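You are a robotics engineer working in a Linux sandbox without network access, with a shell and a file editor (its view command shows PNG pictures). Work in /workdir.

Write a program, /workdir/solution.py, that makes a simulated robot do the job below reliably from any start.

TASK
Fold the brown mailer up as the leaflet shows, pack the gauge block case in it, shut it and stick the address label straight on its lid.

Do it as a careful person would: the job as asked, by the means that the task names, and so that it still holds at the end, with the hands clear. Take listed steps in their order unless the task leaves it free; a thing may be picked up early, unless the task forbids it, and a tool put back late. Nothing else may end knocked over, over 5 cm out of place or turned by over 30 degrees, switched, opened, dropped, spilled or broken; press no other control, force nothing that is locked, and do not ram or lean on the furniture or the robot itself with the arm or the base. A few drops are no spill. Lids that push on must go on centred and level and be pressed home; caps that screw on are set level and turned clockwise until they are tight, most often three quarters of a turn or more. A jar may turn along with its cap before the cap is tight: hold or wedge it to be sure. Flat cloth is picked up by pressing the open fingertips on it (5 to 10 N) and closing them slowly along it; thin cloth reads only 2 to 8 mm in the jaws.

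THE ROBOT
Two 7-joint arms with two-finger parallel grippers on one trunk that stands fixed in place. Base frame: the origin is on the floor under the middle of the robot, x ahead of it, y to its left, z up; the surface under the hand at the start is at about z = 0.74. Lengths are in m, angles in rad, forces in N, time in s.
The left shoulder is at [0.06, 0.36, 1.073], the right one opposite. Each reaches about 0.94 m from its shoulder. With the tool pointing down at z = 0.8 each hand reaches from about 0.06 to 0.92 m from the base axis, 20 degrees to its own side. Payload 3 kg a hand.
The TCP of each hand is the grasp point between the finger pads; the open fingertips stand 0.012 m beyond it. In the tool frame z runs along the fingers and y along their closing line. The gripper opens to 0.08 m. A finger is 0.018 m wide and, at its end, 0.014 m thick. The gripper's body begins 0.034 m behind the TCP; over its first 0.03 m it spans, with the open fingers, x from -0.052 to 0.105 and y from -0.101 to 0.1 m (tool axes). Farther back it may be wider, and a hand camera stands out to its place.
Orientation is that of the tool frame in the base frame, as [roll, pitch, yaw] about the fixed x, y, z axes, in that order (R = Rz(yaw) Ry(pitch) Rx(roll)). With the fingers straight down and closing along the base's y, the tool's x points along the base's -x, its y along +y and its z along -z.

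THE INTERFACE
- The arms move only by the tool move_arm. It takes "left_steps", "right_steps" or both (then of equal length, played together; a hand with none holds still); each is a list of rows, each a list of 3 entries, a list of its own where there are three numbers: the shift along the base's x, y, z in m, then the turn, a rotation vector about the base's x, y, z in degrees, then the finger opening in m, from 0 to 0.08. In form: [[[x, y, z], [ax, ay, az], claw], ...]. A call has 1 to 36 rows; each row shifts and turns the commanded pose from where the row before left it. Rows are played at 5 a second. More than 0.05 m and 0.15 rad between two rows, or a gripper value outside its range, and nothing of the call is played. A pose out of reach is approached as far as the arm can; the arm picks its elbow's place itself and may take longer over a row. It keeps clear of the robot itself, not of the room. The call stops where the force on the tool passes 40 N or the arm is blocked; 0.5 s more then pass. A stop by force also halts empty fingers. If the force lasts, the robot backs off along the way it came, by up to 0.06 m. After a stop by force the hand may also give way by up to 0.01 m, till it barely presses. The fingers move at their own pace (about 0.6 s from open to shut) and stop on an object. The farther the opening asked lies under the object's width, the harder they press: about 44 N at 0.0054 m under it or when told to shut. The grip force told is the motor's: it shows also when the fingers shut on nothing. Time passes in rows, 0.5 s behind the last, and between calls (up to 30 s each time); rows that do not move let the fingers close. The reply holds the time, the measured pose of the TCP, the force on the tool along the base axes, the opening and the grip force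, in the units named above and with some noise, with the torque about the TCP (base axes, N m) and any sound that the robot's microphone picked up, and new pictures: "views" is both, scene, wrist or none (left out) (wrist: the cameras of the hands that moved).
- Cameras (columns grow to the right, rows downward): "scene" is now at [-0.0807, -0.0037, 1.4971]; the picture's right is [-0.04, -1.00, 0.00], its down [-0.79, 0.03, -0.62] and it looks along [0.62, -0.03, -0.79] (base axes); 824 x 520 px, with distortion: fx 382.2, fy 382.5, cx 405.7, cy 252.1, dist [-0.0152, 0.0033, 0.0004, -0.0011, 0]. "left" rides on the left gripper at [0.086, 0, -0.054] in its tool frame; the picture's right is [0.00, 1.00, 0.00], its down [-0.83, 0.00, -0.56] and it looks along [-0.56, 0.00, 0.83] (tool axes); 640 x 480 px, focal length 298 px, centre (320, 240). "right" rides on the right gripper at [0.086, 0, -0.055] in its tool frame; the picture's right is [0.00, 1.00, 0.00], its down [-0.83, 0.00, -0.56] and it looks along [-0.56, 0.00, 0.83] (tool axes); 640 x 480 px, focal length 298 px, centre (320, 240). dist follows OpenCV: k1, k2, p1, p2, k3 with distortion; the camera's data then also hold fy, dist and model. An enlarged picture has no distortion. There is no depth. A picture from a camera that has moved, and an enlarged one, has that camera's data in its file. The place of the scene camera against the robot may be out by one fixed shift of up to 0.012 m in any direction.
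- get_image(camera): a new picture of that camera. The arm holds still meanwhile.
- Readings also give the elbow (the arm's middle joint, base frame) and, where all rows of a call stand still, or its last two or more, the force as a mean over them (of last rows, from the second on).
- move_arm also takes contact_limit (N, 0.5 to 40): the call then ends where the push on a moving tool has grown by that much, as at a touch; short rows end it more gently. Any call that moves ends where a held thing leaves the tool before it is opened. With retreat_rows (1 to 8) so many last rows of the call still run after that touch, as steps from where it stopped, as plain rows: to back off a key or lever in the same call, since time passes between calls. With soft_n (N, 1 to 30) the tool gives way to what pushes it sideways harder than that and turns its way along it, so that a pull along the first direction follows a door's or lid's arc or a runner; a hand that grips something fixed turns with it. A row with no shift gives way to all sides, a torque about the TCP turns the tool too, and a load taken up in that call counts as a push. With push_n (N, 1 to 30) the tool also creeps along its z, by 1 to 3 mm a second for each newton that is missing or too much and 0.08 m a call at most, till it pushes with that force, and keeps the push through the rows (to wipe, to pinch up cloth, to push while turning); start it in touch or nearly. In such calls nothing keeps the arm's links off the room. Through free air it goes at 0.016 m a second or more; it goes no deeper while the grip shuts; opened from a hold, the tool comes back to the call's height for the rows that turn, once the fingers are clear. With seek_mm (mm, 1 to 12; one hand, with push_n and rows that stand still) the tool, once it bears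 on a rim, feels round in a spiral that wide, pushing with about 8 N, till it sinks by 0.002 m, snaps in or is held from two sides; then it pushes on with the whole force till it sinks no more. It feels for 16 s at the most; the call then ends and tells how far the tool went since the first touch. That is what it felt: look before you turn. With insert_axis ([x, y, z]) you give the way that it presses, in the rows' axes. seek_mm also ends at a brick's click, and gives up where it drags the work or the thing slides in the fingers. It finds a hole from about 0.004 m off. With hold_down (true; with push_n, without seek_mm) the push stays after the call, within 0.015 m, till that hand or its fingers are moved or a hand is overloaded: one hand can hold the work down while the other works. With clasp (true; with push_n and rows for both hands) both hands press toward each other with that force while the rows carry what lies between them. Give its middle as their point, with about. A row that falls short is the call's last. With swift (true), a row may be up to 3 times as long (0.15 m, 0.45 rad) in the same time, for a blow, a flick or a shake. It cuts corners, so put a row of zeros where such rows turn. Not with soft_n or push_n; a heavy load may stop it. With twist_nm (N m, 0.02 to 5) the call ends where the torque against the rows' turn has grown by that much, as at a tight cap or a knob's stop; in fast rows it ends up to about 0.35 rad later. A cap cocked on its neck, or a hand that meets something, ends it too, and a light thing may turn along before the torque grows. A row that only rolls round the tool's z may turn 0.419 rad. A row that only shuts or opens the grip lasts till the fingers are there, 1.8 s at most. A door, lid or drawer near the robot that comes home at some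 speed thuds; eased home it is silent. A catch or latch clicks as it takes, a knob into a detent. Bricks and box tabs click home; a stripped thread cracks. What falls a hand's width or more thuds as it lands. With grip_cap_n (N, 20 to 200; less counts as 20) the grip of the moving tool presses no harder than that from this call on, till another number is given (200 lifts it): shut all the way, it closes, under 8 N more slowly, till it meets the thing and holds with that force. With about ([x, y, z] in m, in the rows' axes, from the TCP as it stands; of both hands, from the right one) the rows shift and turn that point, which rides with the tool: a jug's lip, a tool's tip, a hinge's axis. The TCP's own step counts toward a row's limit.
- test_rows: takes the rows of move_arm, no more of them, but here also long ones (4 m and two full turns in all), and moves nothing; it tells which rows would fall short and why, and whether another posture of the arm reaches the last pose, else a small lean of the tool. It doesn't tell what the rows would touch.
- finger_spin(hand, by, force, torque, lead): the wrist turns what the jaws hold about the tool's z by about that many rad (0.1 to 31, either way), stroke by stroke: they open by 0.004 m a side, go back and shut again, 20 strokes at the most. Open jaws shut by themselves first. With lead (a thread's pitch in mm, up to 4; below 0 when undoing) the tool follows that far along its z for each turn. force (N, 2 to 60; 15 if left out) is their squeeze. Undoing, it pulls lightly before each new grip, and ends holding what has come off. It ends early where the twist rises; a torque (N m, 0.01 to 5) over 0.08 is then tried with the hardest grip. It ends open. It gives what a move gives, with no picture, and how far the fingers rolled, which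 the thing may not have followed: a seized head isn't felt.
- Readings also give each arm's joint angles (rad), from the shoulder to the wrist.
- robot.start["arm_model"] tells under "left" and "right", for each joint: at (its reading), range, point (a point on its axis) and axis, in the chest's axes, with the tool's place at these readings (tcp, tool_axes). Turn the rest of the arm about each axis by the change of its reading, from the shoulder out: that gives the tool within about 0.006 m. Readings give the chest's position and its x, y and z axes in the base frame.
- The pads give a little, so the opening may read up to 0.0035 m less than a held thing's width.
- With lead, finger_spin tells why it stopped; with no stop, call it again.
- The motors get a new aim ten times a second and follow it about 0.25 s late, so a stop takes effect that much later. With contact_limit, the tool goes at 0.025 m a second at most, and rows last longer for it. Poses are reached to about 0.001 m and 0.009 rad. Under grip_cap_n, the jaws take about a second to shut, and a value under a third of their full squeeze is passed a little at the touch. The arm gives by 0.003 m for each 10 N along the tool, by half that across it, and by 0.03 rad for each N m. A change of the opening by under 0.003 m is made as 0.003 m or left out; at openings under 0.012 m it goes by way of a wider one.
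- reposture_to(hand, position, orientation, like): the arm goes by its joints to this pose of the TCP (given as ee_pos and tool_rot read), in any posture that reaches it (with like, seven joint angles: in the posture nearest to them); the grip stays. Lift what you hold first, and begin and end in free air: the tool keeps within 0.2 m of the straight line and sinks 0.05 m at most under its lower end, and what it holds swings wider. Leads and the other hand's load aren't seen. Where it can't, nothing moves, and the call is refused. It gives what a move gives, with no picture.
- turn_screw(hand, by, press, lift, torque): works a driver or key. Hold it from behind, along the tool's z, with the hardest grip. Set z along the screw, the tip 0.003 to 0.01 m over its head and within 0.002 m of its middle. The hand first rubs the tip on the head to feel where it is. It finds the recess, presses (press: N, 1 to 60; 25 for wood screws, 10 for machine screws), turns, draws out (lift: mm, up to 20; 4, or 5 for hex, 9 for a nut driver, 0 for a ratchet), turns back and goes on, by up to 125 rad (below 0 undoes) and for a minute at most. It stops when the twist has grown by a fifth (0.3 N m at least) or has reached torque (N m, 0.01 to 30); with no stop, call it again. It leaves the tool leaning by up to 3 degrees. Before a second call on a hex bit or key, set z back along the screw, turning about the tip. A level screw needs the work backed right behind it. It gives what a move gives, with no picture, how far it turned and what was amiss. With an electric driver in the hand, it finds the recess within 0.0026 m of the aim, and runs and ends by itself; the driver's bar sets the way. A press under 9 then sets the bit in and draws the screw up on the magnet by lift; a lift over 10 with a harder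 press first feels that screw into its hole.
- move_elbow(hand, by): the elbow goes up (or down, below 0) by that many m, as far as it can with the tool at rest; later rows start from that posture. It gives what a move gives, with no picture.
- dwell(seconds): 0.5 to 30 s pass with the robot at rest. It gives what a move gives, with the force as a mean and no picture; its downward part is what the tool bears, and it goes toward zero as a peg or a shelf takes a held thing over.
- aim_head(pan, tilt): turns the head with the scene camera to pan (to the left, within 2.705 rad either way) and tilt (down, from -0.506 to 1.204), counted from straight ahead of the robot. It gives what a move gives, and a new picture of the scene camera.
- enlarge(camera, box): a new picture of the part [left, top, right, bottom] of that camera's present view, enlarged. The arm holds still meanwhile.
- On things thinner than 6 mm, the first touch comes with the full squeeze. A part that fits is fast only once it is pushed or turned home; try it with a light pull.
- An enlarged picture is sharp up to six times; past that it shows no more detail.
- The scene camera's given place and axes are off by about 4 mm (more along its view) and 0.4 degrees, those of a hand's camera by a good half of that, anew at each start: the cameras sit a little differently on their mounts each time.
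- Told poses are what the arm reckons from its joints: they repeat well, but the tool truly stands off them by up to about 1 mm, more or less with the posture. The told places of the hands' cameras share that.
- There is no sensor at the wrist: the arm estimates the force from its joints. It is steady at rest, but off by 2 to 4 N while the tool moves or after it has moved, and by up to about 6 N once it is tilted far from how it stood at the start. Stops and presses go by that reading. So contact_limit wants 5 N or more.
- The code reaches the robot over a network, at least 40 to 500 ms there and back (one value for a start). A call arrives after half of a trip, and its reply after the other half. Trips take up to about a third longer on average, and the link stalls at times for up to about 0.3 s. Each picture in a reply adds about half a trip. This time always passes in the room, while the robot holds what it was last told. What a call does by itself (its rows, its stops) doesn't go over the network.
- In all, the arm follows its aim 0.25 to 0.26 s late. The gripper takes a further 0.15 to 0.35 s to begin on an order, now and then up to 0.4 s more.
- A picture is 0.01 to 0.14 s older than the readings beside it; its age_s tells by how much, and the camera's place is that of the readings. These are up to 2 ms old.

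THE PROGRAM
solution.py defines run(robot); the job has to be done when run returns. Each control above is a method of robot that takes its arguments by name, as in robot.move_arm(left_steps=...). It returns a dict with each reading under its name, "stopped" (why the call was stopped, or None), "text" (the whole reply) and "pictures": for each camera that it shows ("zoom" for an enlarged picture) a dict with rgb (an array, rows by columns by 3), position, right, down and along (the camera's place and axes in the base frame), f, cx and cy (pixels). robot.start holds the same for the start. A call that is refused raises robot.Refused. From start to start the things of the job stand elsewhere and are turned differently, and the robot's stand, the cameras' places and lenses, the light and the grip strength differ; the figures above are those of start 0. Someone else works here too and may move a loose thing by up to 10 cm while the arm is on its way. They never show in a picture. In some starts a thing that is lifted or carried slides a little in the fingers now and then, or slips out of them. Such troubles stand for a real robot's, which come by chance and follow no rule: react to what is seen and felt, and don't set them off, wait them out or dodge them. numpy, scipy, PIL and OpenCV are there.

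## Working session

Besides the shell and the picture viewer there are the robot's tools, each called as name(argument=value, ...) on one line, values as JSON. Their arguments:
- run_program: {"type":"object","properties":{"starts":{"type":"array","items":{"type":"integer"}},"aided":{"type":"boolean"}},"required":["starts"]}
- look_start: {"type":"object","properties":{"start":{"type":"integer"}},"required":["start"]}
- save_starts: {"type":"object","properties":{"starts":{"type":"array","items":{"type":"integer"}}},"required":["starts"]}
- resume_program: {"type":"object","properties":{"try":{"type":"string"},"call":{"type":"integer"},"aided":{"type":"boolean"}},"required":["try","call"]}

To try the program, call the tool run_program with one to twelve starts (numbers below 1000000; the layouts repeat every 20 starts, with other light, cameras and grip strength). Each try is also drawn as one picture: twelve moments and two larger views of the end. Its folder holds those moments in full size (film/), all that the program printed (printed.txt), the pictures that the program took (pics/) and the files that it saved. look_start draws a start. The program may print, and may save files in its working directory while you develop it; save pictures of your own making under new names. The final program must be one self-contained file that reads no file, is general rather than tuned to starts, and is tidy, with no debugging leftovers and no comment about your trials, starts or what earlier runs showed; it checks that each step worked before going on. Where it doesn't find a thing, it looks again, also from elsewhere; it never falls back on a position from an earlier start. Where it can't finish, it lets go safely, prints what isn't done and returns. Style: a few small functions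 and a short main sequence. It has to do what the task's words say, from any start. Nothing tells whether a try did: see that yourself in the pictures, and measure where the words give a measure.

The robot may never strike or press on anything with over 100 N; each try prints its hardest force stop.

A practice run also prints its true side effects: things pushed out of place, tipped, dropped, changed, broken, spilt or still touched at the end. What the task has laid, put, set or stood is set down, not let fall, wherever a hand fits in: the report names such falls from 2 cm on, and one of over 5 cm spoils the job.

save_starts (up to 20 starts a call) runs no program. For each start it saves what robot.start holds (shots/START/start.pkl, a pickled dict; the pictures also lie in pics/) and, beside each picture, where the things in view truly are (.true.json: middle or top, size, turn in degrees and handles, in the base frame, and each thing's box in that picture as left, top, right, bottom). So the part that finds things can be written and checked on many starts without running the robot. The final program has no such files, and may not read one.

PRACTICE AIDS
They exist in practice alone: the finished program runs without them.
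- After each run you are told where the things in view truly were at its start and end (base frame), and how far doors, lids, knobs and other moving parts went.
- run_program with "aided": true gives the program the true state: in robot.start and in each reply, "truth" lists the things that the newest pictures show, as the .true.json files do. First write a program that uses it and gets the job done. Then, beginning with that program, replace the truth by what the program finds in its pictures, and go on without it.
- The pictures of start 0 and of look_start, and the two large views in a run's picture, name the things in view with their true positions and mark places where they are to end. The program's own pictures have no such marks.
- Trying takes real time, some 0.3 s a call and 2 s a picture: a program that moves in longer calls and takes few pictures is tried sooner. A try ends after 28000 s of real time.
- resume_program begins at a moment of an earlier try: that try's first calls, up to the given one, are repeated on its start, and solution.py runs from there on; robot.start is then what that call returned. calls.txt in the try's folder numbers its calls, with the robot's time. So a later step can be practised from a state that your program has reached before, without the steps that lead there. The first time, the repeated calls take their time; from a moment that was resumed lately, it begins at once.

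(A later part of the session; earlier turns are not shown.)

View /workdir/dev/m.png

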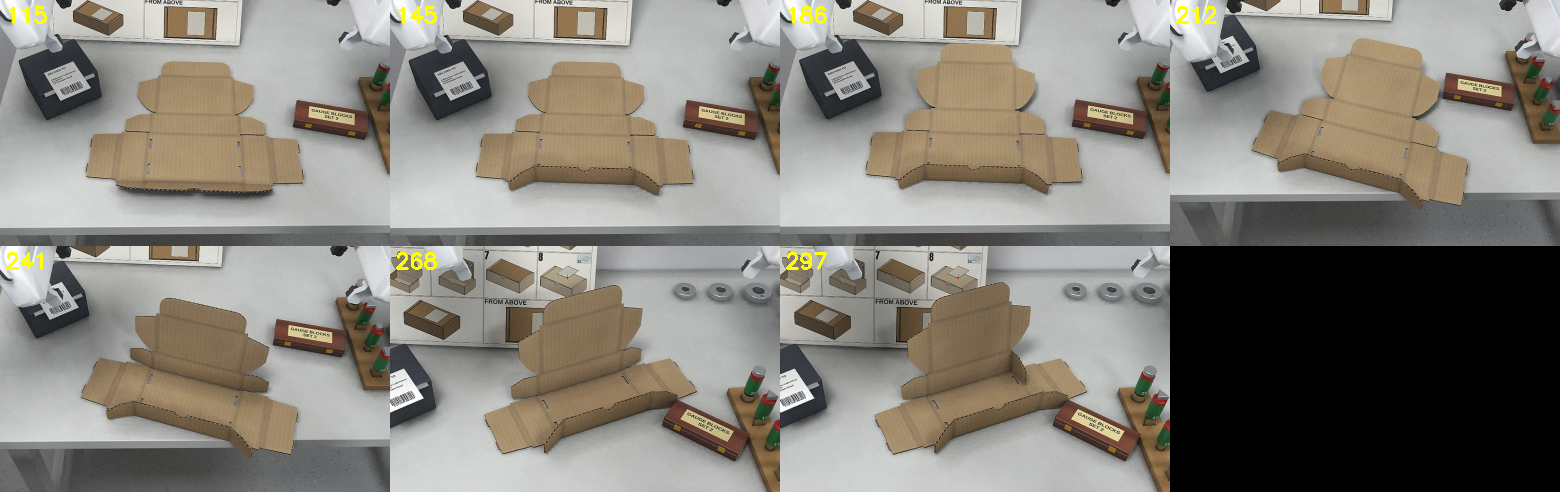

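```bash
cd /workdir && cmp solution.py dev/final_106.py && echo same && wc -l src/*.py && grep -n "on_front" src/*.py
```

```text
same
  124 src/00_head.py
  106 src/10_model.py
  205 src/20_arms.py
  126 src/30_eyes.py
   91 src/32_fit.py
   80 src/35_room.py
  127 src/40_fold.py
  196 src/45_job.py
  218 src/50_steps.py
  165 src/55_place.py
  314 src/60_pack.py
   77 src/70_main.py
 1829 total
src/40_fold.py:27:def on_front(side, angle):
src/50_steps.py:35:    hold, grip = holding(62, 74, tool(90, 60, 14), 0), on_front(LEFT, job.folds["front"])
src/50_steps.py:85:    grip, curled = on_front(-side, job.folds["front"]), rim + liner > 70
```

```bash
cd /workdir && cat src/40_fold.py
```

```text
# ---------------------------------------------------------------- hand poses on the mailer

def holding(x, y, R, opening, z=CARD):
    """The lowest edge of the fingertips on this spot."""
    return tip_at((x, y, z), R, opening, (-FINGER_WIDTH / 2 * np.sign(np.round(R.as_matrix()[2, 0], 2)), 0))


def on_flap(side, x=160):
    return holding(side * x, 0, tool(mirror(side, 0), mirror(side, 0), 27), 60)


def arc(hinge, radius, angle):
    """Distance from the mailer's middle and height of a spot on a panel hinged to the floor."""
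    return hinge + radius * np.cos(np.radians(angle)), CARD / 2 + radius * np.sin(np.radians(angle))


def at_front(distance, z, x):
    """The shut fingers' face toward the front wall."""
    return tip_at((x, -distance, z), tool(180), 0, (0, FINGER_THICKNESS))


def at_side(side, distance, z):
    """The inner of the open fingers with its face toward a side wall."""
    return tip_at((side * distance, -24, z), tool(270), 48, (0, side * (FINGER_THICKNESS + 24)))


def on_front(side, angle):
    """The open fingers astride the front wall, the hand leaning out to its side."""
    stand = turn("x", 90 - angle)
    return Pose(stand.apply([side * 52, 0, 36]) + [0, -52.5, CARD / 2], stand * tool(mirror(side, 0), mirror(side, 0), 28), 30)


def rocked(pose, angle, hinge=(0, 52.5, CARD / 2)):
    """A pose on a thing when that is rocked back by this angle."""
    return Pose(hinge + turn("x", -angle).apply(pose.p - hinge), turn("x", -angle) * pose.R, pose.opening)


def under_lid(angle):
    """The fingers' sides under the far edge of the lid, which rises with the back wall."""
    y, z = arc(52.5, 194.5, angle)
    pose = tip_at((10, y + 1, z), tool(90, 90, np.interp(angle, [30, 90], [0, 35])), 60, (-9.5, 0))
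    return pose.backed(-np.interp(angle, [12, 20, 60, 98], [30, 30, 22, 18]))


def behind_back(angle, radius):
    y, z = arc(52.5, radius, angle)
    normal = turn("x", angle).apply(-UP)
    spot = np.array([np.interp(radius, [40, 170], [-15, 10]), y, z]) + CARD / 2 * normal
    return against(spot, normal, tool(90, 90, 35), 60).moved(z=-np.interp(angle, [110, 130, 156], [0, 1, 5]))


def outside_flap(side, hinge, end, angle, radius, z):
    """A spot on the outer face of an ear or wing that swings in from the front (end -1) or back, and its normal."""
    cos, sin = heading(angle)[:2]
    normal = np.array([side * sin, end * cos, 0])
    return np.array([side * (hinge[0] + radius * cos), end * (hinge[1] - radius * sin), z]) + CARD / 2 * normal, normal


def at_ear(side, end, angle):
    """A finger on the outer face of an ear of the front (end -1) or back wall."""
    if end < 0:
        R = tool(mirror(side, 280), mirror(side, np.interp(angle, [-45, 30], [290, 340])), 20)
        return against(*outside_flap(side, (85, 52.5), end, angle, 37, 14), R)
    camera = mirror(side, np.interp(angle, [-30, 0, 45, 90, 130], [355, 330, 300, 285, 270]))
    return against(*outside_flap(side, (85, 52.5), end, angle, 34, 26), tool(camera, camera, 28), 80, side, 10)


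def over_liner(side, angle):
    """The inner finger on the liner of an upright side wall, which has rolled in by this angle."""
    cos, sin = heading(angle)[:2]
    normal, rim = np.array([side * cos, 0, sin]), heading(min(angle, 90))
    radius = np.interp(angle, [15, 30, 60, 90, 115], [35, 34, 31, 35, 36])
    spot = np.array([side * (88 - 6.7 * rim[1] - radius * sin), -24, 50.7 + 6.7 * rim[0] + radius * cos])
    return against(spot + CARD / 2 * normal, normal, tool(270), 48, side)


def behind_side(side, angle, opening=80, lean=28):
    """The tip of the outer finger on the outer face of a side wall."""
    x, z = arc(88, 42, angle)
    return tip_at((side * (x + CARD / 2), -24, z), tool(270, mirror(side, 0), lean), opening, (0, -side * opening / 2))


def astride_side(side, z, opening, twist=0):
    return Pose(np.array([side * 85.3, -24, z]), tool(270 - side * twist), opening)


def at_wing(side, angle):
    camera = mirror(side, np.interp(angle, [30, 150], [360, 335]))
    return against(*outside_flap(side, (77, 53.5), 1, angle, 33, 116), tool(camera, camera, 35), 0, 0, 12)


def on_tuck(side, y):
    return Pose(np.array([side * 10, y, 174.0]), tool(mirror(side, 0), mirror(side, 0), 28), 35)


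def outside_lid(lid, radius, tuck=None):
    """A spot on the outer face of the lid, or of its tuck flap, and its normal."""
    spot, swing = np.array([0, 52.5, 50.2]), turn("x", lid)
    if tuck is not None:
        spot, swing = spot + swing.apply([0, 0, 101.7]), turn("x", lid + tuck)
    return spot + swing.apply([0, CARD / 2, radius]), swing.apply([0, 1, 0])


def over_tuck(angle):
    """The fingertips pressing on the tuck flap's edge, so that it keels over."""
    spot, normal = outside_lid(4 * min(angle / 20, 1), 43.5, angle)
    pose = tip_at(spot - CARD / 2 * normal + [10, 0, 0], tool(270, 270, np.interp(angle, [50, 128], [0, 42])))
    return pose.backed(np.interp(angle, [0, 70], [0.5, 1.4]) - np.interp(angle, [0, 15, 50, 90], [4, 6, 4, 1.5]))


def behind_lid(angle, gap=0, opening=80):
    """One finger behind the back wall, so that the mailer cannot slide away, and the other one on the lid."""
    R = level = tool(90, 90, np.interp(angle, [0, 45], [38, 16]))
    touches = (np.array([0, 52.5 + CARD / 2, 43]), np.array([0, 1, 0])), outside_lid(angle, np.interp(angle, [0, 45], [34, 36]))
    for _ in range(3):
        low, high = (spot + (gap + standoff(normal, R)) * normal for spot, normal in touches)
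        across = (high - low) / (opening + FINGER_THICKNESS)
        across[0] = np.sqrt(1 - across @ across)
        R = Rotation.align_vectors([across], [[1, 0, 0]])[0] * level
    return tip_at((5, *(low + high)[1:] / 2), R, opening)


def before_tuck(lid, angle, gap=0):
    spot, normal = outside_lid(lid, 34, angle)
    return tip_at(spot + gap * normal, tool(270, 270, 28), 40, (np.interp(lid + angle, [108, 128], [9, -9]), 0))
```

```bash
cd /workdir && cat src/50_steps.py
```

```text
# ---------------------------------------------------------------- folding

SETTING_TIME = 6


def raise_front(job):
    """The left hand lifts the front wall by friction on its edge while the right one holds the blank."""
    holder, hand = job.hands[RIGHT], job.hands[LEFT]
    hold, start = holding(45, 56, tool(0, 0, 27), 80), at_front(106, 0, -24)
    lift = [at_front(*np.add(arc(52.5, np.interp(a, [25, 45, 90], [44, 45, 46]), a), (0, 0.45)), -24) for a in sweep(4, 92, 4)]
    job.prepare({holder: [hold], hand: [start, *lift]}, out=40)
    holder.press(hold, 25, (0, -8))
    table = hand.feel_table(start)
    hand.go(at_front(106, table + 1.3, -24), at_front(101, table + 1.3, -24), at_front(96.5, table + 2, -24), step=1)
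    hand.go(*lift)
    hand.go(*lift[-3:-10:-2], at_front(95, 36, -24), at_front(100, 60, -24), step=8)


def crease_front(job, top=156):
    holder, hand = job.hands[RIGHT], job.hands[LEFT]
    hold = holding(55, 88, tool(0, 0, 27), 80)
    push = [at_front(*arc(52.5, 38, a), -30) for a in sweep(job.folds["front"], top, 4)]
    start = push[0].moved(y=-16)
    job.prepare({holder: [hold], hand: [start, *push]}, out=40)
    holder.press(hold, 20, (0, -3))
    hand.descend(start)
    hand.go(*push, step=10)
    job.link.wait(SETTING_TIME)
    hand.go(*[at_front(*arc(52.5, 38, a), -30) for a in sweep(top - 4, 72, 8)], at_front(70, 80, -30), step=10)


def crack_back(job):
    """Tips the floor up against the held back wall, so that wall and lid stay off the table."""
    holder, hand = job.hands[RIGHT], job.hands[LEFT]
    hold, grip = holding(62, 74, tool(90, 60, 14), 0), on_front(LEFT, job.folds["front"])
    first, tipped = rocked(grip, job.folds["floor"]), partial(rocked, grip.moved(z=-1).opened(0))
    job.prepare({hand: [first.backed(60), first, tipped(0), tipped(42)], holder: [hold]}, out=40)
    hand.pinch(first, 1)
    hand.go(tipped(0), step=4)
    holder.press(hold, 22)
    hand.go(*map(tipped, sweep(2, 42, 2)))
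    job.link.wait(4)
    hand.go(*map(tipped, sweep(39, 24, 3)))
    holder.go(hold.moved(18, 26, 45), hold.moved(48, 96, 125), step=20)
    hand.go(*map(tipped, sweep(21, 0, 3)))
    hand.let_go(1.5)


def crease_back(job, top=154):
    holder, hand = job.hands[LEFT], job.hands[RIGHT]
    lift = [under_lid(a) for a in sweep(job.folds["back"] - 6, 98, 3)]
    slide = [behind_back(100, r) for r in sweep(172, 38, 8)]
    push = [behind_back(a, 38) for a in sweep(103, top, 3)]
    job.prepare({holder: [on_flap(LEFT)], hand: [lift[0].moved(y=4), *lift, *slide, *push]})
    holder.press(on_flap(LEFT), 20)
    hand.descend(lift[0].moved(y=4))
    hand.go(*lift, *slide, *push)
    job.link.wait(SETTING_TIME)
    hand.go(*[behind_back(a, 38) for a in sweep(top - 4, 75, 5)])
    hand.go(hand.here._replace(p=np.array([-15, 120, 55])), hand.here._replace(p=np.array([0, 150, 230])), step=15)


def overbend(hand, pose_at, start, top, rest):
    """Folds a flap well past square, lets the crease set and eases off."""
    hand.reach(pose_at(start))
    hand.go(*map(pose_at, sweep(start, top, 6)[1:]))
    hand.link.wait(SETTING_TIME)
    hand.go(*map(pose_at, sweep(top - 8, rest, 8)))


def fold_ear(job, side, end):
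    holder, hand, pose_at = job.hands[-side], job.hands[side], partial(at_ear, side, end)
    start, top = -32 if end > 0 else -48, 154
    hold = on_flap(-side, 120 if job.folds[f"{holder.name} front ear"] > 60 else 160)
    job.prepare({holder: [hold], hand: [pose_at(start).backed(60), *map(pose_at, sweep(start, top, 6))]})
    holder.press(hold, 20)
    overbend(hand, pose_at, start, top, 80)
    hand.go(hand.here.moved(z=70), step=20)


def roll_side(job, side):
    """Curls the liner, raises the side wall round the ears, rolls the liner over them and seats its tabs."""
    holder, hand, at = job.hands[-side], job.hands[side], partial(at_side, side)
    wall, rim, liner = (job.folds[f"{hand.name} {part}"] for part in ("wall", "rim", "liner"))
    grip, curled = on_front(-side, job.folds["front"]), rim + liner > 70
    if curled:
        roll = [behind_side(side, a) for a in sweep(max(wall - 22, 15), 91, 4)]
        roll += [behind_side(side, 91, w) for w in sweep(80, 48, 8)] + [behind_side(side, 91, 48, a) for a in sweep(28, 0, 2)]
        first = roll[0].backed(60)
    else:
        roll = [at(*arc(88, np.interp(a, [54, 110], [83, 76]), a)) for a in sweep(58, 110, 4)]
        roll += [over_liner(side, a) for a in sweep(60, 115, 5)]
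        first = at(200, 0)
    close = [astride_side(side, np.interp(w, [24, 48], [36, roll[-1].p[2]]), w).moved(x=side * (4.7 - w / 2))
             for w in sweep(44, 24, 4) for _ in range(3)]
    job.prepare({holder: [grip.backed(60), grip], hand: [first, *roll, *close]}, out=40)
    holder.pinch(grip, 2)
    if curled:
        hand.reach(roll[0])
    else:
        lift_side(hand)
    job.link.clicks = 0
    hand.go(*roll)
    hand.go(*close, yielding=True)
    seat_tabs(hand)
    job.clicked[side] += job.link.clicks
    if job.clicked[side] >= 2:
        press_rim(hand)
    holder.let_go(1.5)


def lift_side(hand):
    """Curls the liner up by friction on its edge, gets a finger under it and lifts the whole flap."""
    at = partial(at_side, hand.side)
    curl = [at(*np.add(arc(141, 49, a), (0, 0.45))) for a in sweep(4, 72, 4)]
    uncurl = [at(*arc(141, np.interp(a, [24, 68], [60, 50]), a)) for a in sweep(64, 24, 8)]
    lift = [at(*np.add(arc(88, np.interp(a, [18, 40], [101, 97]), a), (1, -17))) for a in (*sweep(20, 40, 2), *sweep(44, 60, 4))]
    table = hand.feel_table(at(200, 0))
    hand.go(at(200, table + 1.3), at(195, table + 1.3), at(190.5, table + 1.9), step=1)
    hand.go(*curl, *uncurl, at(198, 14))
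    hand.go(at(188, 14), *lift[:11], step=4)
    hand.go(*lift[11:])


def seat_tabs(hand):
    """Squeezes the rolled wall until its liner stands upright, and presses its rim with the palm until both tabs click home."""
    at, go, link = partial(astride_side, hand.side), partial(hand.go, yielding=True), hand.link
    for _ in range(4):
        go(*[at(35, 10)] * 4)
        squeezed = hand.measured().opening
        go(*[at(35, squeezed + 4)] * 3)
        if squeezed < 12:
            break
    go(at(24, squeezed + 4), *[at(24, 10)] * 3, step=3)
    free = np.clip(hand.force()[2], -3, 3)
    for push in (24, 26, 28, 30, 30, 30):
        with suppress(Trouble):
            z = 17
            for _ in range(4):
                go(at(z, 10), step=1)
                missing = push - (hand.force()[2] - free)
                if missing < 2 or link.clicks >= 2:
                    break
                z -= min(0.25 * missing, 4)
            if link.clicks >= 2:
                break
            go(*[at(z, 0)] * 5, grip_cap_n=20)
            go(*[at(z, 0, twist) for twist in (2, 4, 2, 0, -2, -4, -2, 0)])
            go(at(z - 0.4, 0, 1), at(z - 0.6, 13, 1), at(z - 0.8, 13, 0.5), at(z - 1, 13), at(z - 0.5, 13), at(z, 13))
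    go(at(24, 13), step=3, grip_cap_n=200)
    go(*[at(24, 20 if link.clicks >= 2 else 60)] * 3)
    go(hand.here.raised(90), step=15)


def press_rim(hand):
    """Presses a wall whose tabs have clicked all the way home."""
    rim = tip_at((hand.side * 84.5, -24, LID_TOP), tool(270))
    hand.jaws(0, 4)
    hand.press(rim, 23)
    hand.go(rim.raised(90), step=15)


def fold_wing(job, side, top=157):
    holder, hand = job.hands[-side], job.hands[side]
    grip = on_tuck(-side, job.shape()["tuck"][..., 1].mean())
    path = [at_wing(side, a) for a in sweep(-24, top, 12)]
    job.prepare({holder: [grip.backed(60), grip], hand: [path[0].backed(60), *path]}, out=70)
    holder.pinch(grip, 2.5)
    overbend(hand, partial(at_wing, side), -24, top, 78)
    hand.go(hand.here.backed(60), hand.here.backed(60).moved(side * 100, 0, 100), step=20)
    holder.let_go(1.5)
    holder.go(holder.here.moved(-side * 100, 0, 30))


def closing_paths(job):
    """Roughly where the hands go to fold the tuck flap and shut the lid."""
    left, right = job.hands.values()
    return [(right, [over_tuck(0).backed(60), *map(over_tuck, sweep(0, 108, 18))]),
            (left, [behind_lid(0, 5).backed(60), *map(behind_lid, sweep(0, 97, 20))]),
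            (right, [before_tuck(2, 66, 5).backed(60), before_tuck(2, 110), before_tuck(63, 112)])]


def fold_tuck(job, top=108):
    """Once this flap is folded the mailer cannot be carried, so it is first put where it can also be shut."""
    hand = job.hands[RIGHT]
    path = [over_tuck(a) for a in (*sweep(0, 39, 3), *sweep(43, top, 4))]
    make_room(job, closing_paths(job), round_feeder(job))
    job.take_up({hand: [path[0].backed(60), *path]})
    hand.reach(path[0].backed(8))
    hand.go(path[0], step=2)
    hand.go(*path)
    job.link.wait(SETTING_TIME)
    hand.go(*map(over_tuck, sweep(top - 8, 64, 8)))


def shut_lid(job, bend=112):
    """The left hand swings the lid down while the right one keeps the tuck flap behind the front wall."""
    (hand, guide), lid, tuck = job.hands.values(), max(job.folds["lid"], 0), job.folds["tuck"]
    home = [behind_lid(a) for a in sweep(75, 102, 1)]
    if job.room.footing(job.box.origin) < 35:
        raise Trouble("the mailer stands too near the table's edge")
    if lid > 66 and tuck > 72:
        job.prepare({hand: [behind_lid(lid, 8).backed(60), *home]})
        hand.reach(behind_lid(lid, 8))
    else:
        lid = min(lid, 53)
        angles = sweep(lid + 3, 74, 1.5)
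        swing, first = [behind_lid(a) for a in angles], before_tuck(lid + 2, tuck + 3, 5)
        tucking = [before_tuck(min(a - 2, 63), np.interp(a, [68, 74], [bend, 103])) for a in angles]
        job.prepare({hand: [behind_lid(lid, 5).backed(60), *swing, *home], guide: [first.backed(60), *tucking]})
        hand.reach(behind_lid(lid, 5))
        guide.reach(first)
        job.link.play({hand: swing[:1], guide: [before_tuck(lid + 2, a) for a in sweep(tuck + 3, bend, 4)]})
        job.link.play({hand: swing, guide: tucking})
        guide.go(guide.here.moved(0, -30, 20), step=10)
    hand.go(*home)
    job.link.wait(SETTING_TIME)
    hand.go(*map(behind_lid, sweep(99, 70, 3)), behind_lid(70, 10))
```

```bash
cd /workdir && cat src/55_place.py src/35_room.py
```

```text
# ---------------------------------------------------------------- making room

def thinned(path, count=12):
    return [path[int(round(i))] for i in np.linspace(0, len(path) - 1, min(count, len(path)))]


def handiness(hand, path, clearance):
    """How easily the hand follows a path in the base frame and how clear of things it stays (1 is ample)."""
    path = thinned(path)
    gap = clearance(underside(hand_parts(path)), [0, 0, 0])
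    return min(hand.postures([Frame().place], [path[0].raised(HOVER), *path], 1)[1][0], 1, 0.3 + gap / 35)


def handiest(options, clearance):
    """The best of these (hand, path), and its handiness."""
    merits = [handiness(*option, clearance) for option in options]
    return *options[np.argmax(merits)], max(merits)


def routes_to(job, points, goal):
    """Rows of frames, the best first, by which the mailer (these points) gets to the goal without brushing anything or tipping off."""
    first, last = job.box.place, goal.copy()
    last[2] = first[2] + (last[2] - first[2] + 180) % 360 - 180
    spots = (first[:2] + last[:2]) / 2 + grid(sweep(-120, 120, 20), sweep(-140, 140, 20))
    routes = np.array([[first, [*spot, np.interp(early, [0, 1], [first[2], end])],
                        [*spot, np.interp(late, [0, 1], [first[2], end])], [*last[:2], end]]
                       for spot in spots for early, late in ((0, 0), (0, 0.5), (0, 1), (0.5, 0.5), (0.5, 1), (1, 1))
                       for end in (last[2], last[2] - 360 * np.sign(last[2] - first[2])) if abs(end - first[2]) < 225])
    legs, clearance, gaps = np.diff(routes, axis=1), job.room.clearance(job.loose()), []
    for share in sweep(0.07, 1, 0.07):
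        places = routes[:, :3] + share * legs
        middles = places[..., :2] + 50 * np.moveaxis(heading(places[..., 2] + 90)[:2], 0, -1)
        footing = np.minimum(job.room.footing(places), job.room.footing(middles)) - 35
        gaps.append(np.minimum(clearance(points, places), 2 * footing))
    cost = (np.minimum(np.concatenate(gaps, 1) - 25, 0) ** 2).mean(1) + np.linalg.norm(legs, axis=2).sum(1) / 10
    bearable = cost.min() + 80
    while cost.min() < bearable:
        best = routes[cost.argmin()]
        yield [Frame(*a + share * (b - a)) for a, b in zip(best, best[1:]) if np.any(a != b)
               for share in sweep(0, 1, 1 / np.max(np.abs(b - a) / [8, 8, 2.5]))[1:]]
        cost[np.linalg.norm(routes[:, 1] - best[1], axis=1) < 75] = np.inf


def in_nook(nook, camera, gap=0):
    """The shut fingers at table level in an inner corner of the flat blank's outline."""
    half = np.abs(tool(camera).as_matrix()[:2, :2]) @ [FINGER_WIDTH / 2, FINGER_THICKNESS]
    return tip_at((*nook + np.sign(nook) * (half + gap), 0), tool(camera))


def cage(job, frames):
    """The best paths for two hands that hold the flat blank by opposite corners through these frames, and their merit."""
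    clearance, best = job.room.clearance(job.loose()), (None, -np.inf)
    for far, side, order in product(((134.3, 54.3), (73, 197.8)), HANDS, (1, -1)):
        nooks = np.array([(-134.3, -54.3), far])[::order] * [side, 1]
        if min(frame.R.apply([*nooks[0] - nooks[1], 0])[1] for frame in frames) < 60:
            continue
        picks = [handiest([(hand, [frames[0].pose(in_nook(nook, camera, 8)),
                                   *[frame.pose(in_nook(nook, camera, 1)) for frame in frames],
                                   frames[-1].pose(in_nook(nook, camera, 5))]) for camera in range(0, 360, 45)], clearance)
                 for hand, nook in zip(job.hands.values(), nooks)]
        best = max(best, ({hand: path for hand, path, _ in picks}, min(pick[2] for pick in picks)), key=lambda pair: pair[1])
    return best


def first_stretch(job, frames):
    """The merit, the hands' paths and the last frame of as many frames as they manage in one go and can go on from."""
    frames, picks = [job.box, *frames], []
    counts = {sum(abs(frame.yaw - job.box.yaw) < swing for frame in frames) for swing in (95, 75, 55, 35, 20)}
    for count in sorted(counts | {min(*counts, 10)})[::-1]:
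        paths, merit = cage(job, frames[:count])
        if count < len(frames) and merit > 0.15:
            merit = min(merit, cage(job, frames[count - 1:count + 7])[1] + 0.1)
        picks.append((merit, paths, frames[count - 1]))
        if merit > 0.45:
            break
    return max(picks, key=lambda pick: pick[0])


def slide_blank(job, goal):
    """Both hands slide the flat blank toward the goal; tells whether there is room for that."""
    stretches = (first_stretch(job, frames) for frames in islice(routes_to(job, underside(job.mailer().slabs), goal), 3))
    _, paths, last = next((stretch for stretch in stretches if stretch[0] > 0.15), (0, None, None))
    if not paths:
        return False
    for hand, path in paths.items():
        hand.prepare(Frame(), thinned(path))
    job.approach(hand, path[0])
    for hand, path in paths.items():
        table = max(hand.feel_table(path[0]), 0)
        paths[hand] = [pose.moved(z=table + 1.2) for pose in path]
        hand.go(paths[hand][0], step=1)
    job.link.play({hand: path[1:2] for hand, path in paths.items()}, 2)
    job.link.play({hand: path[1:] for hand, path in paths.items()})
    job.box = last
    return True


CARRYING_TRAY = Pose(np.array([-35, -53, 40.0]), tool(180, 0, 20), 30)


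def carry_tray(job, goal):
    """The left hand takes the mailer along by its front wall."""
    frames = next(routes_to(job, underside(job.mailer().slabs + hand_parts([CARRYING_TRAY])), goal))
    hand, grip = job.hands[LEFT], rocked(CARRYING_TRAY, job.folds["floor"])
    grip = job.box.pose(grip.moved(y=-40 * heading(job.folds["front"])[0]))
    path = [frame.pose(CARRYING_TRAY.moved(z=6).opened(0)) for frame in (job.box, *frames)]
    job.hands[RIGHT].park()
    hand.prepare(Frame(), [grip, *thinned(path)])
    job.approach(hand, grip.backed(60))
    hand.pinch(grip, 0)
    hand.go(*path, step=15)
    hand.go(hand.here.moved(z=-5.5), step=2)
    hand.let_go(0)
    job.box = frames[-1]
    return True


def better_site(job, paths, keep_off):
    """A place for the mailer where these (hand, path) are easier and clearer of things, if that is called for."""
    points = underside([part for _, path in paths for part in hand_parts(thinned(path, 40))] + job.mailer().slabs)
    paths = [(hand, thinned(path)) for hand, path in paths]
    room, tray_room = job.room.clearance(job.loose()), job.room.clearance(keep_off)

    def ease(places):
        return np.min([hand.postures(places, [path[0].raised(HOVER), *path], 1)[1] for hand, path in paths], 0).clip(-1, 1)

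    def merit(places, ease):
        gap = np.minimum(room(points, places), tray_room(underside(job.mailer().slabs), places))
        askew = np.abs((places[:, 2] + 270) % 360 - 180)
        novelty = [np.abs((places - place) / [50, 50, 16]).max(1) - 0.5 for place in job.shunned]
        footing = np.minimum(job.room.behind_edge(places) - 45, job.room.left - places[:, 1] - 130)
        return np.min([ease, 0.3 + np.minimum(gap, 25) / 35, footing / 30, (38 - askew) / 20, *novelty], 0)

    def sites(fineness):
        return grid(job.room.edge + np.linspace(65, 305, 5 * fineness), np.linspace(-240, 160, 5 * fineness),
                    np.linspace(-114, -66, 3 * fineness))

    here = job.box.place[None]
    now = merit(here, ease(here))[0]
    if now > 0.55:
        return None
    places = sites(5)
    bother = np.abs(places - [*here[0, :2], -90]) @ [3e-4, 3e-4, 2e-3]
    likely = np.argsort(bother - merit(places, ndimage.zoom(ease(sites(1)).reshape(5, 5, 3), 5, order=1).ravel()))[:120:4]
    places, merits = places[likely], merit(places[likely], ease(places[likely]))
    best = np.argmax(merits - bother[likely])
    return places[best] if merits[best] > now + 0.12 else None


def make_room(job, paths, keep_off=()):
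    """Moves the mailer to where these hand paths have room, if it can be moved as it is."""
    flat = max(job.folds.values()) < 15
    tray = 60 < job.folds["front"] < 110 and max(job.folds["lid"], job.folds["tuck"]) < 15
    job.follow_case()
    for _ in range(12):
        goal = better_site(job, paths, keep_off) if flat or tray else None
        if goal is None:
            return
        if (slide_blank if flat else carry_tray)(job, goal):
            job.look()
        else:
            job.shunned.append(goal)
    raise Trouble("there is no room for the mailer")


class Room:
    """The table's front edge, how far it is sure to reach to the left, and how high things stand on it."""

    CELL, CORNER, SIZE = 5, np.array([0, -750]), (200, 280)

    def __init__(self, scene, known):
        """The heights leave out the known slabs."""
        self.left = max(points[..., 1].max() for points in known)
        self.edge, self.slant = self.front_edge(scene)
        things = (scene.light < -0.85) | (scene.card + scene.maroon > 0.6)
        things &= cv2.dilate(scene.cover(map(scene.project, known)), np.ones((9, 9))) == 0
        things = cv2.morphologyEx(np.float32(things), cv2.MORPH_OPEN, np.ones((2, 2)))
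        things = cv2.morphologyEx(things, cv2.MORPH_CLOSE, np.ones((int(scene.picture["f"] / 9),) * 2))
        cells = grid(*map(np.arange, self.SIZE)) * self.CELL + self.CORNER
        standing, heights = self.behind_edge(cells) > 25, np.zeros(len(cells))
        for z in range(0, 260, 10):
            standing &= sample(things, scene.project(np.c_[cells, np.full(len(cells), z)])) > 0.5
            heights += 10 * standing
        heights = heights.reshape(self.SIZE)
        leaflet = cv2.morphologyEx(heights * (heights > 170), cv2.MORPH_OPEN, np.ones((1, 15)))
        with_white_margins = cv2.dilate(leaflet, np.ones((7, 19)))
        self.heights = np.maximum(heights, with_white_margins)

    @staticmethod
    def front_edge(scene):
        """The farthest straight line at which the light steps up: its x at y = 0, and its change with y."""
        xs, ys, slants = np.arange(150.0, 520, 2), sweep(-500, 200, 8), sweep(-0.15, 0.15, 0.01)
        spots = grid(xs, slants, ys)
        light = sample(scene.light, scene.project(np.c_[spots[:, 0] + spots[:, 1] * spots[:, 2], spots[:, 2], 0 * spots[:, 0]]))
        light = light.reshape(len(xs), len(slants), len(ys))
        rise = np.percentile(light[4:] - light[:-4], 40, axis=2)
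        lines = np.flatnonzero(rise.max(1) > 0.06)
        if not len(lines):
            raise Trouble("the table's edge is not to be seen")
        rise[:max(lines[-1] - 5, 0)] = 0
        row, column = np.unravel_index(rise.argmax(), rise.shape)
        return xs[row + 2], slants[column]

    def behind_edge(self, points):
        return points[..., 0] - self.edge - self.slant * points[..., 1]

    def footing(self, points):
        """How far in from the table's edges these points lie."""
        return np.minimum(self.behind_edge(points), self.left - points[..., 1])

    def clearance(self, slabs):
        """A function telling how far points, placed by rows of (x, y, yaw), stay from the things and these slabs."""
        heights = np.float32(self.heights)
        for points in slabs:
            points = points.reshape(-1, 3)
            corners = np.int32(np.round((points[:, 1::-1] - self.CORNER[::-1]) / self.CELL))
            heights = np.maximum(heights, cv2.fillConvexPoly(0 * heights, cv2.convexHull(corners), points[:, 2].max()))
        levels = np.array([cv2.distanceTransform(np.uint8(heights <= z), cv2.DIST_L2, 3).clip(0, 20) -
                           cv2.distanceTransform(np.uint8(heights > z), cv2.DIST_L2, 3) for z in range(0, 280, 10)])

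        def measure(points, places):
            places = np.array(places, float)
            if len(places) > 100:
                return np.concatenate([measure(points, part) for part in np.array_split(places, len(places) // 50)])
            spots = (points[:, 0] + 1j * points[:, 1]) * np.exp(1j * np.radians(places[..., 2:]))
            row, column = (np.int32((part + (places[..., k, None] - self.CORNER[k])) / self.CELL + 0.5).clip(0, self.SIZE[k] - 1)
                           for k, part in enumerate((spots.real, spots.imag)))
            return self.CELL * levels[np.int32((points[:, 2] - 5) // 10).clip(0, len(levels) - 1), row, column].min(-1)

        return measure


def underside(parts):
    """A thinned-out cloud of the lowest points of these convex parts."""
    parts = [part.reshape(-1, 3) for part in parts]
    points = np.concatenate([(share * part[:, None] + (1 - share) * part).reshape(-1, 3)
                             for part in parts for share in (0, 0.17, 0.33, 0.5)])
    points = points[np.argsort(points[:, 2])]
    return points[np.unique(np.round(points[:, :2] / 9), axis=0, return_index=True)[1]]


def hand_parts(poses):
    return [pose.R.apply(hull) + pose.p for pose in poses for hull in hand_hulls(pose.opening or 0)]
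```

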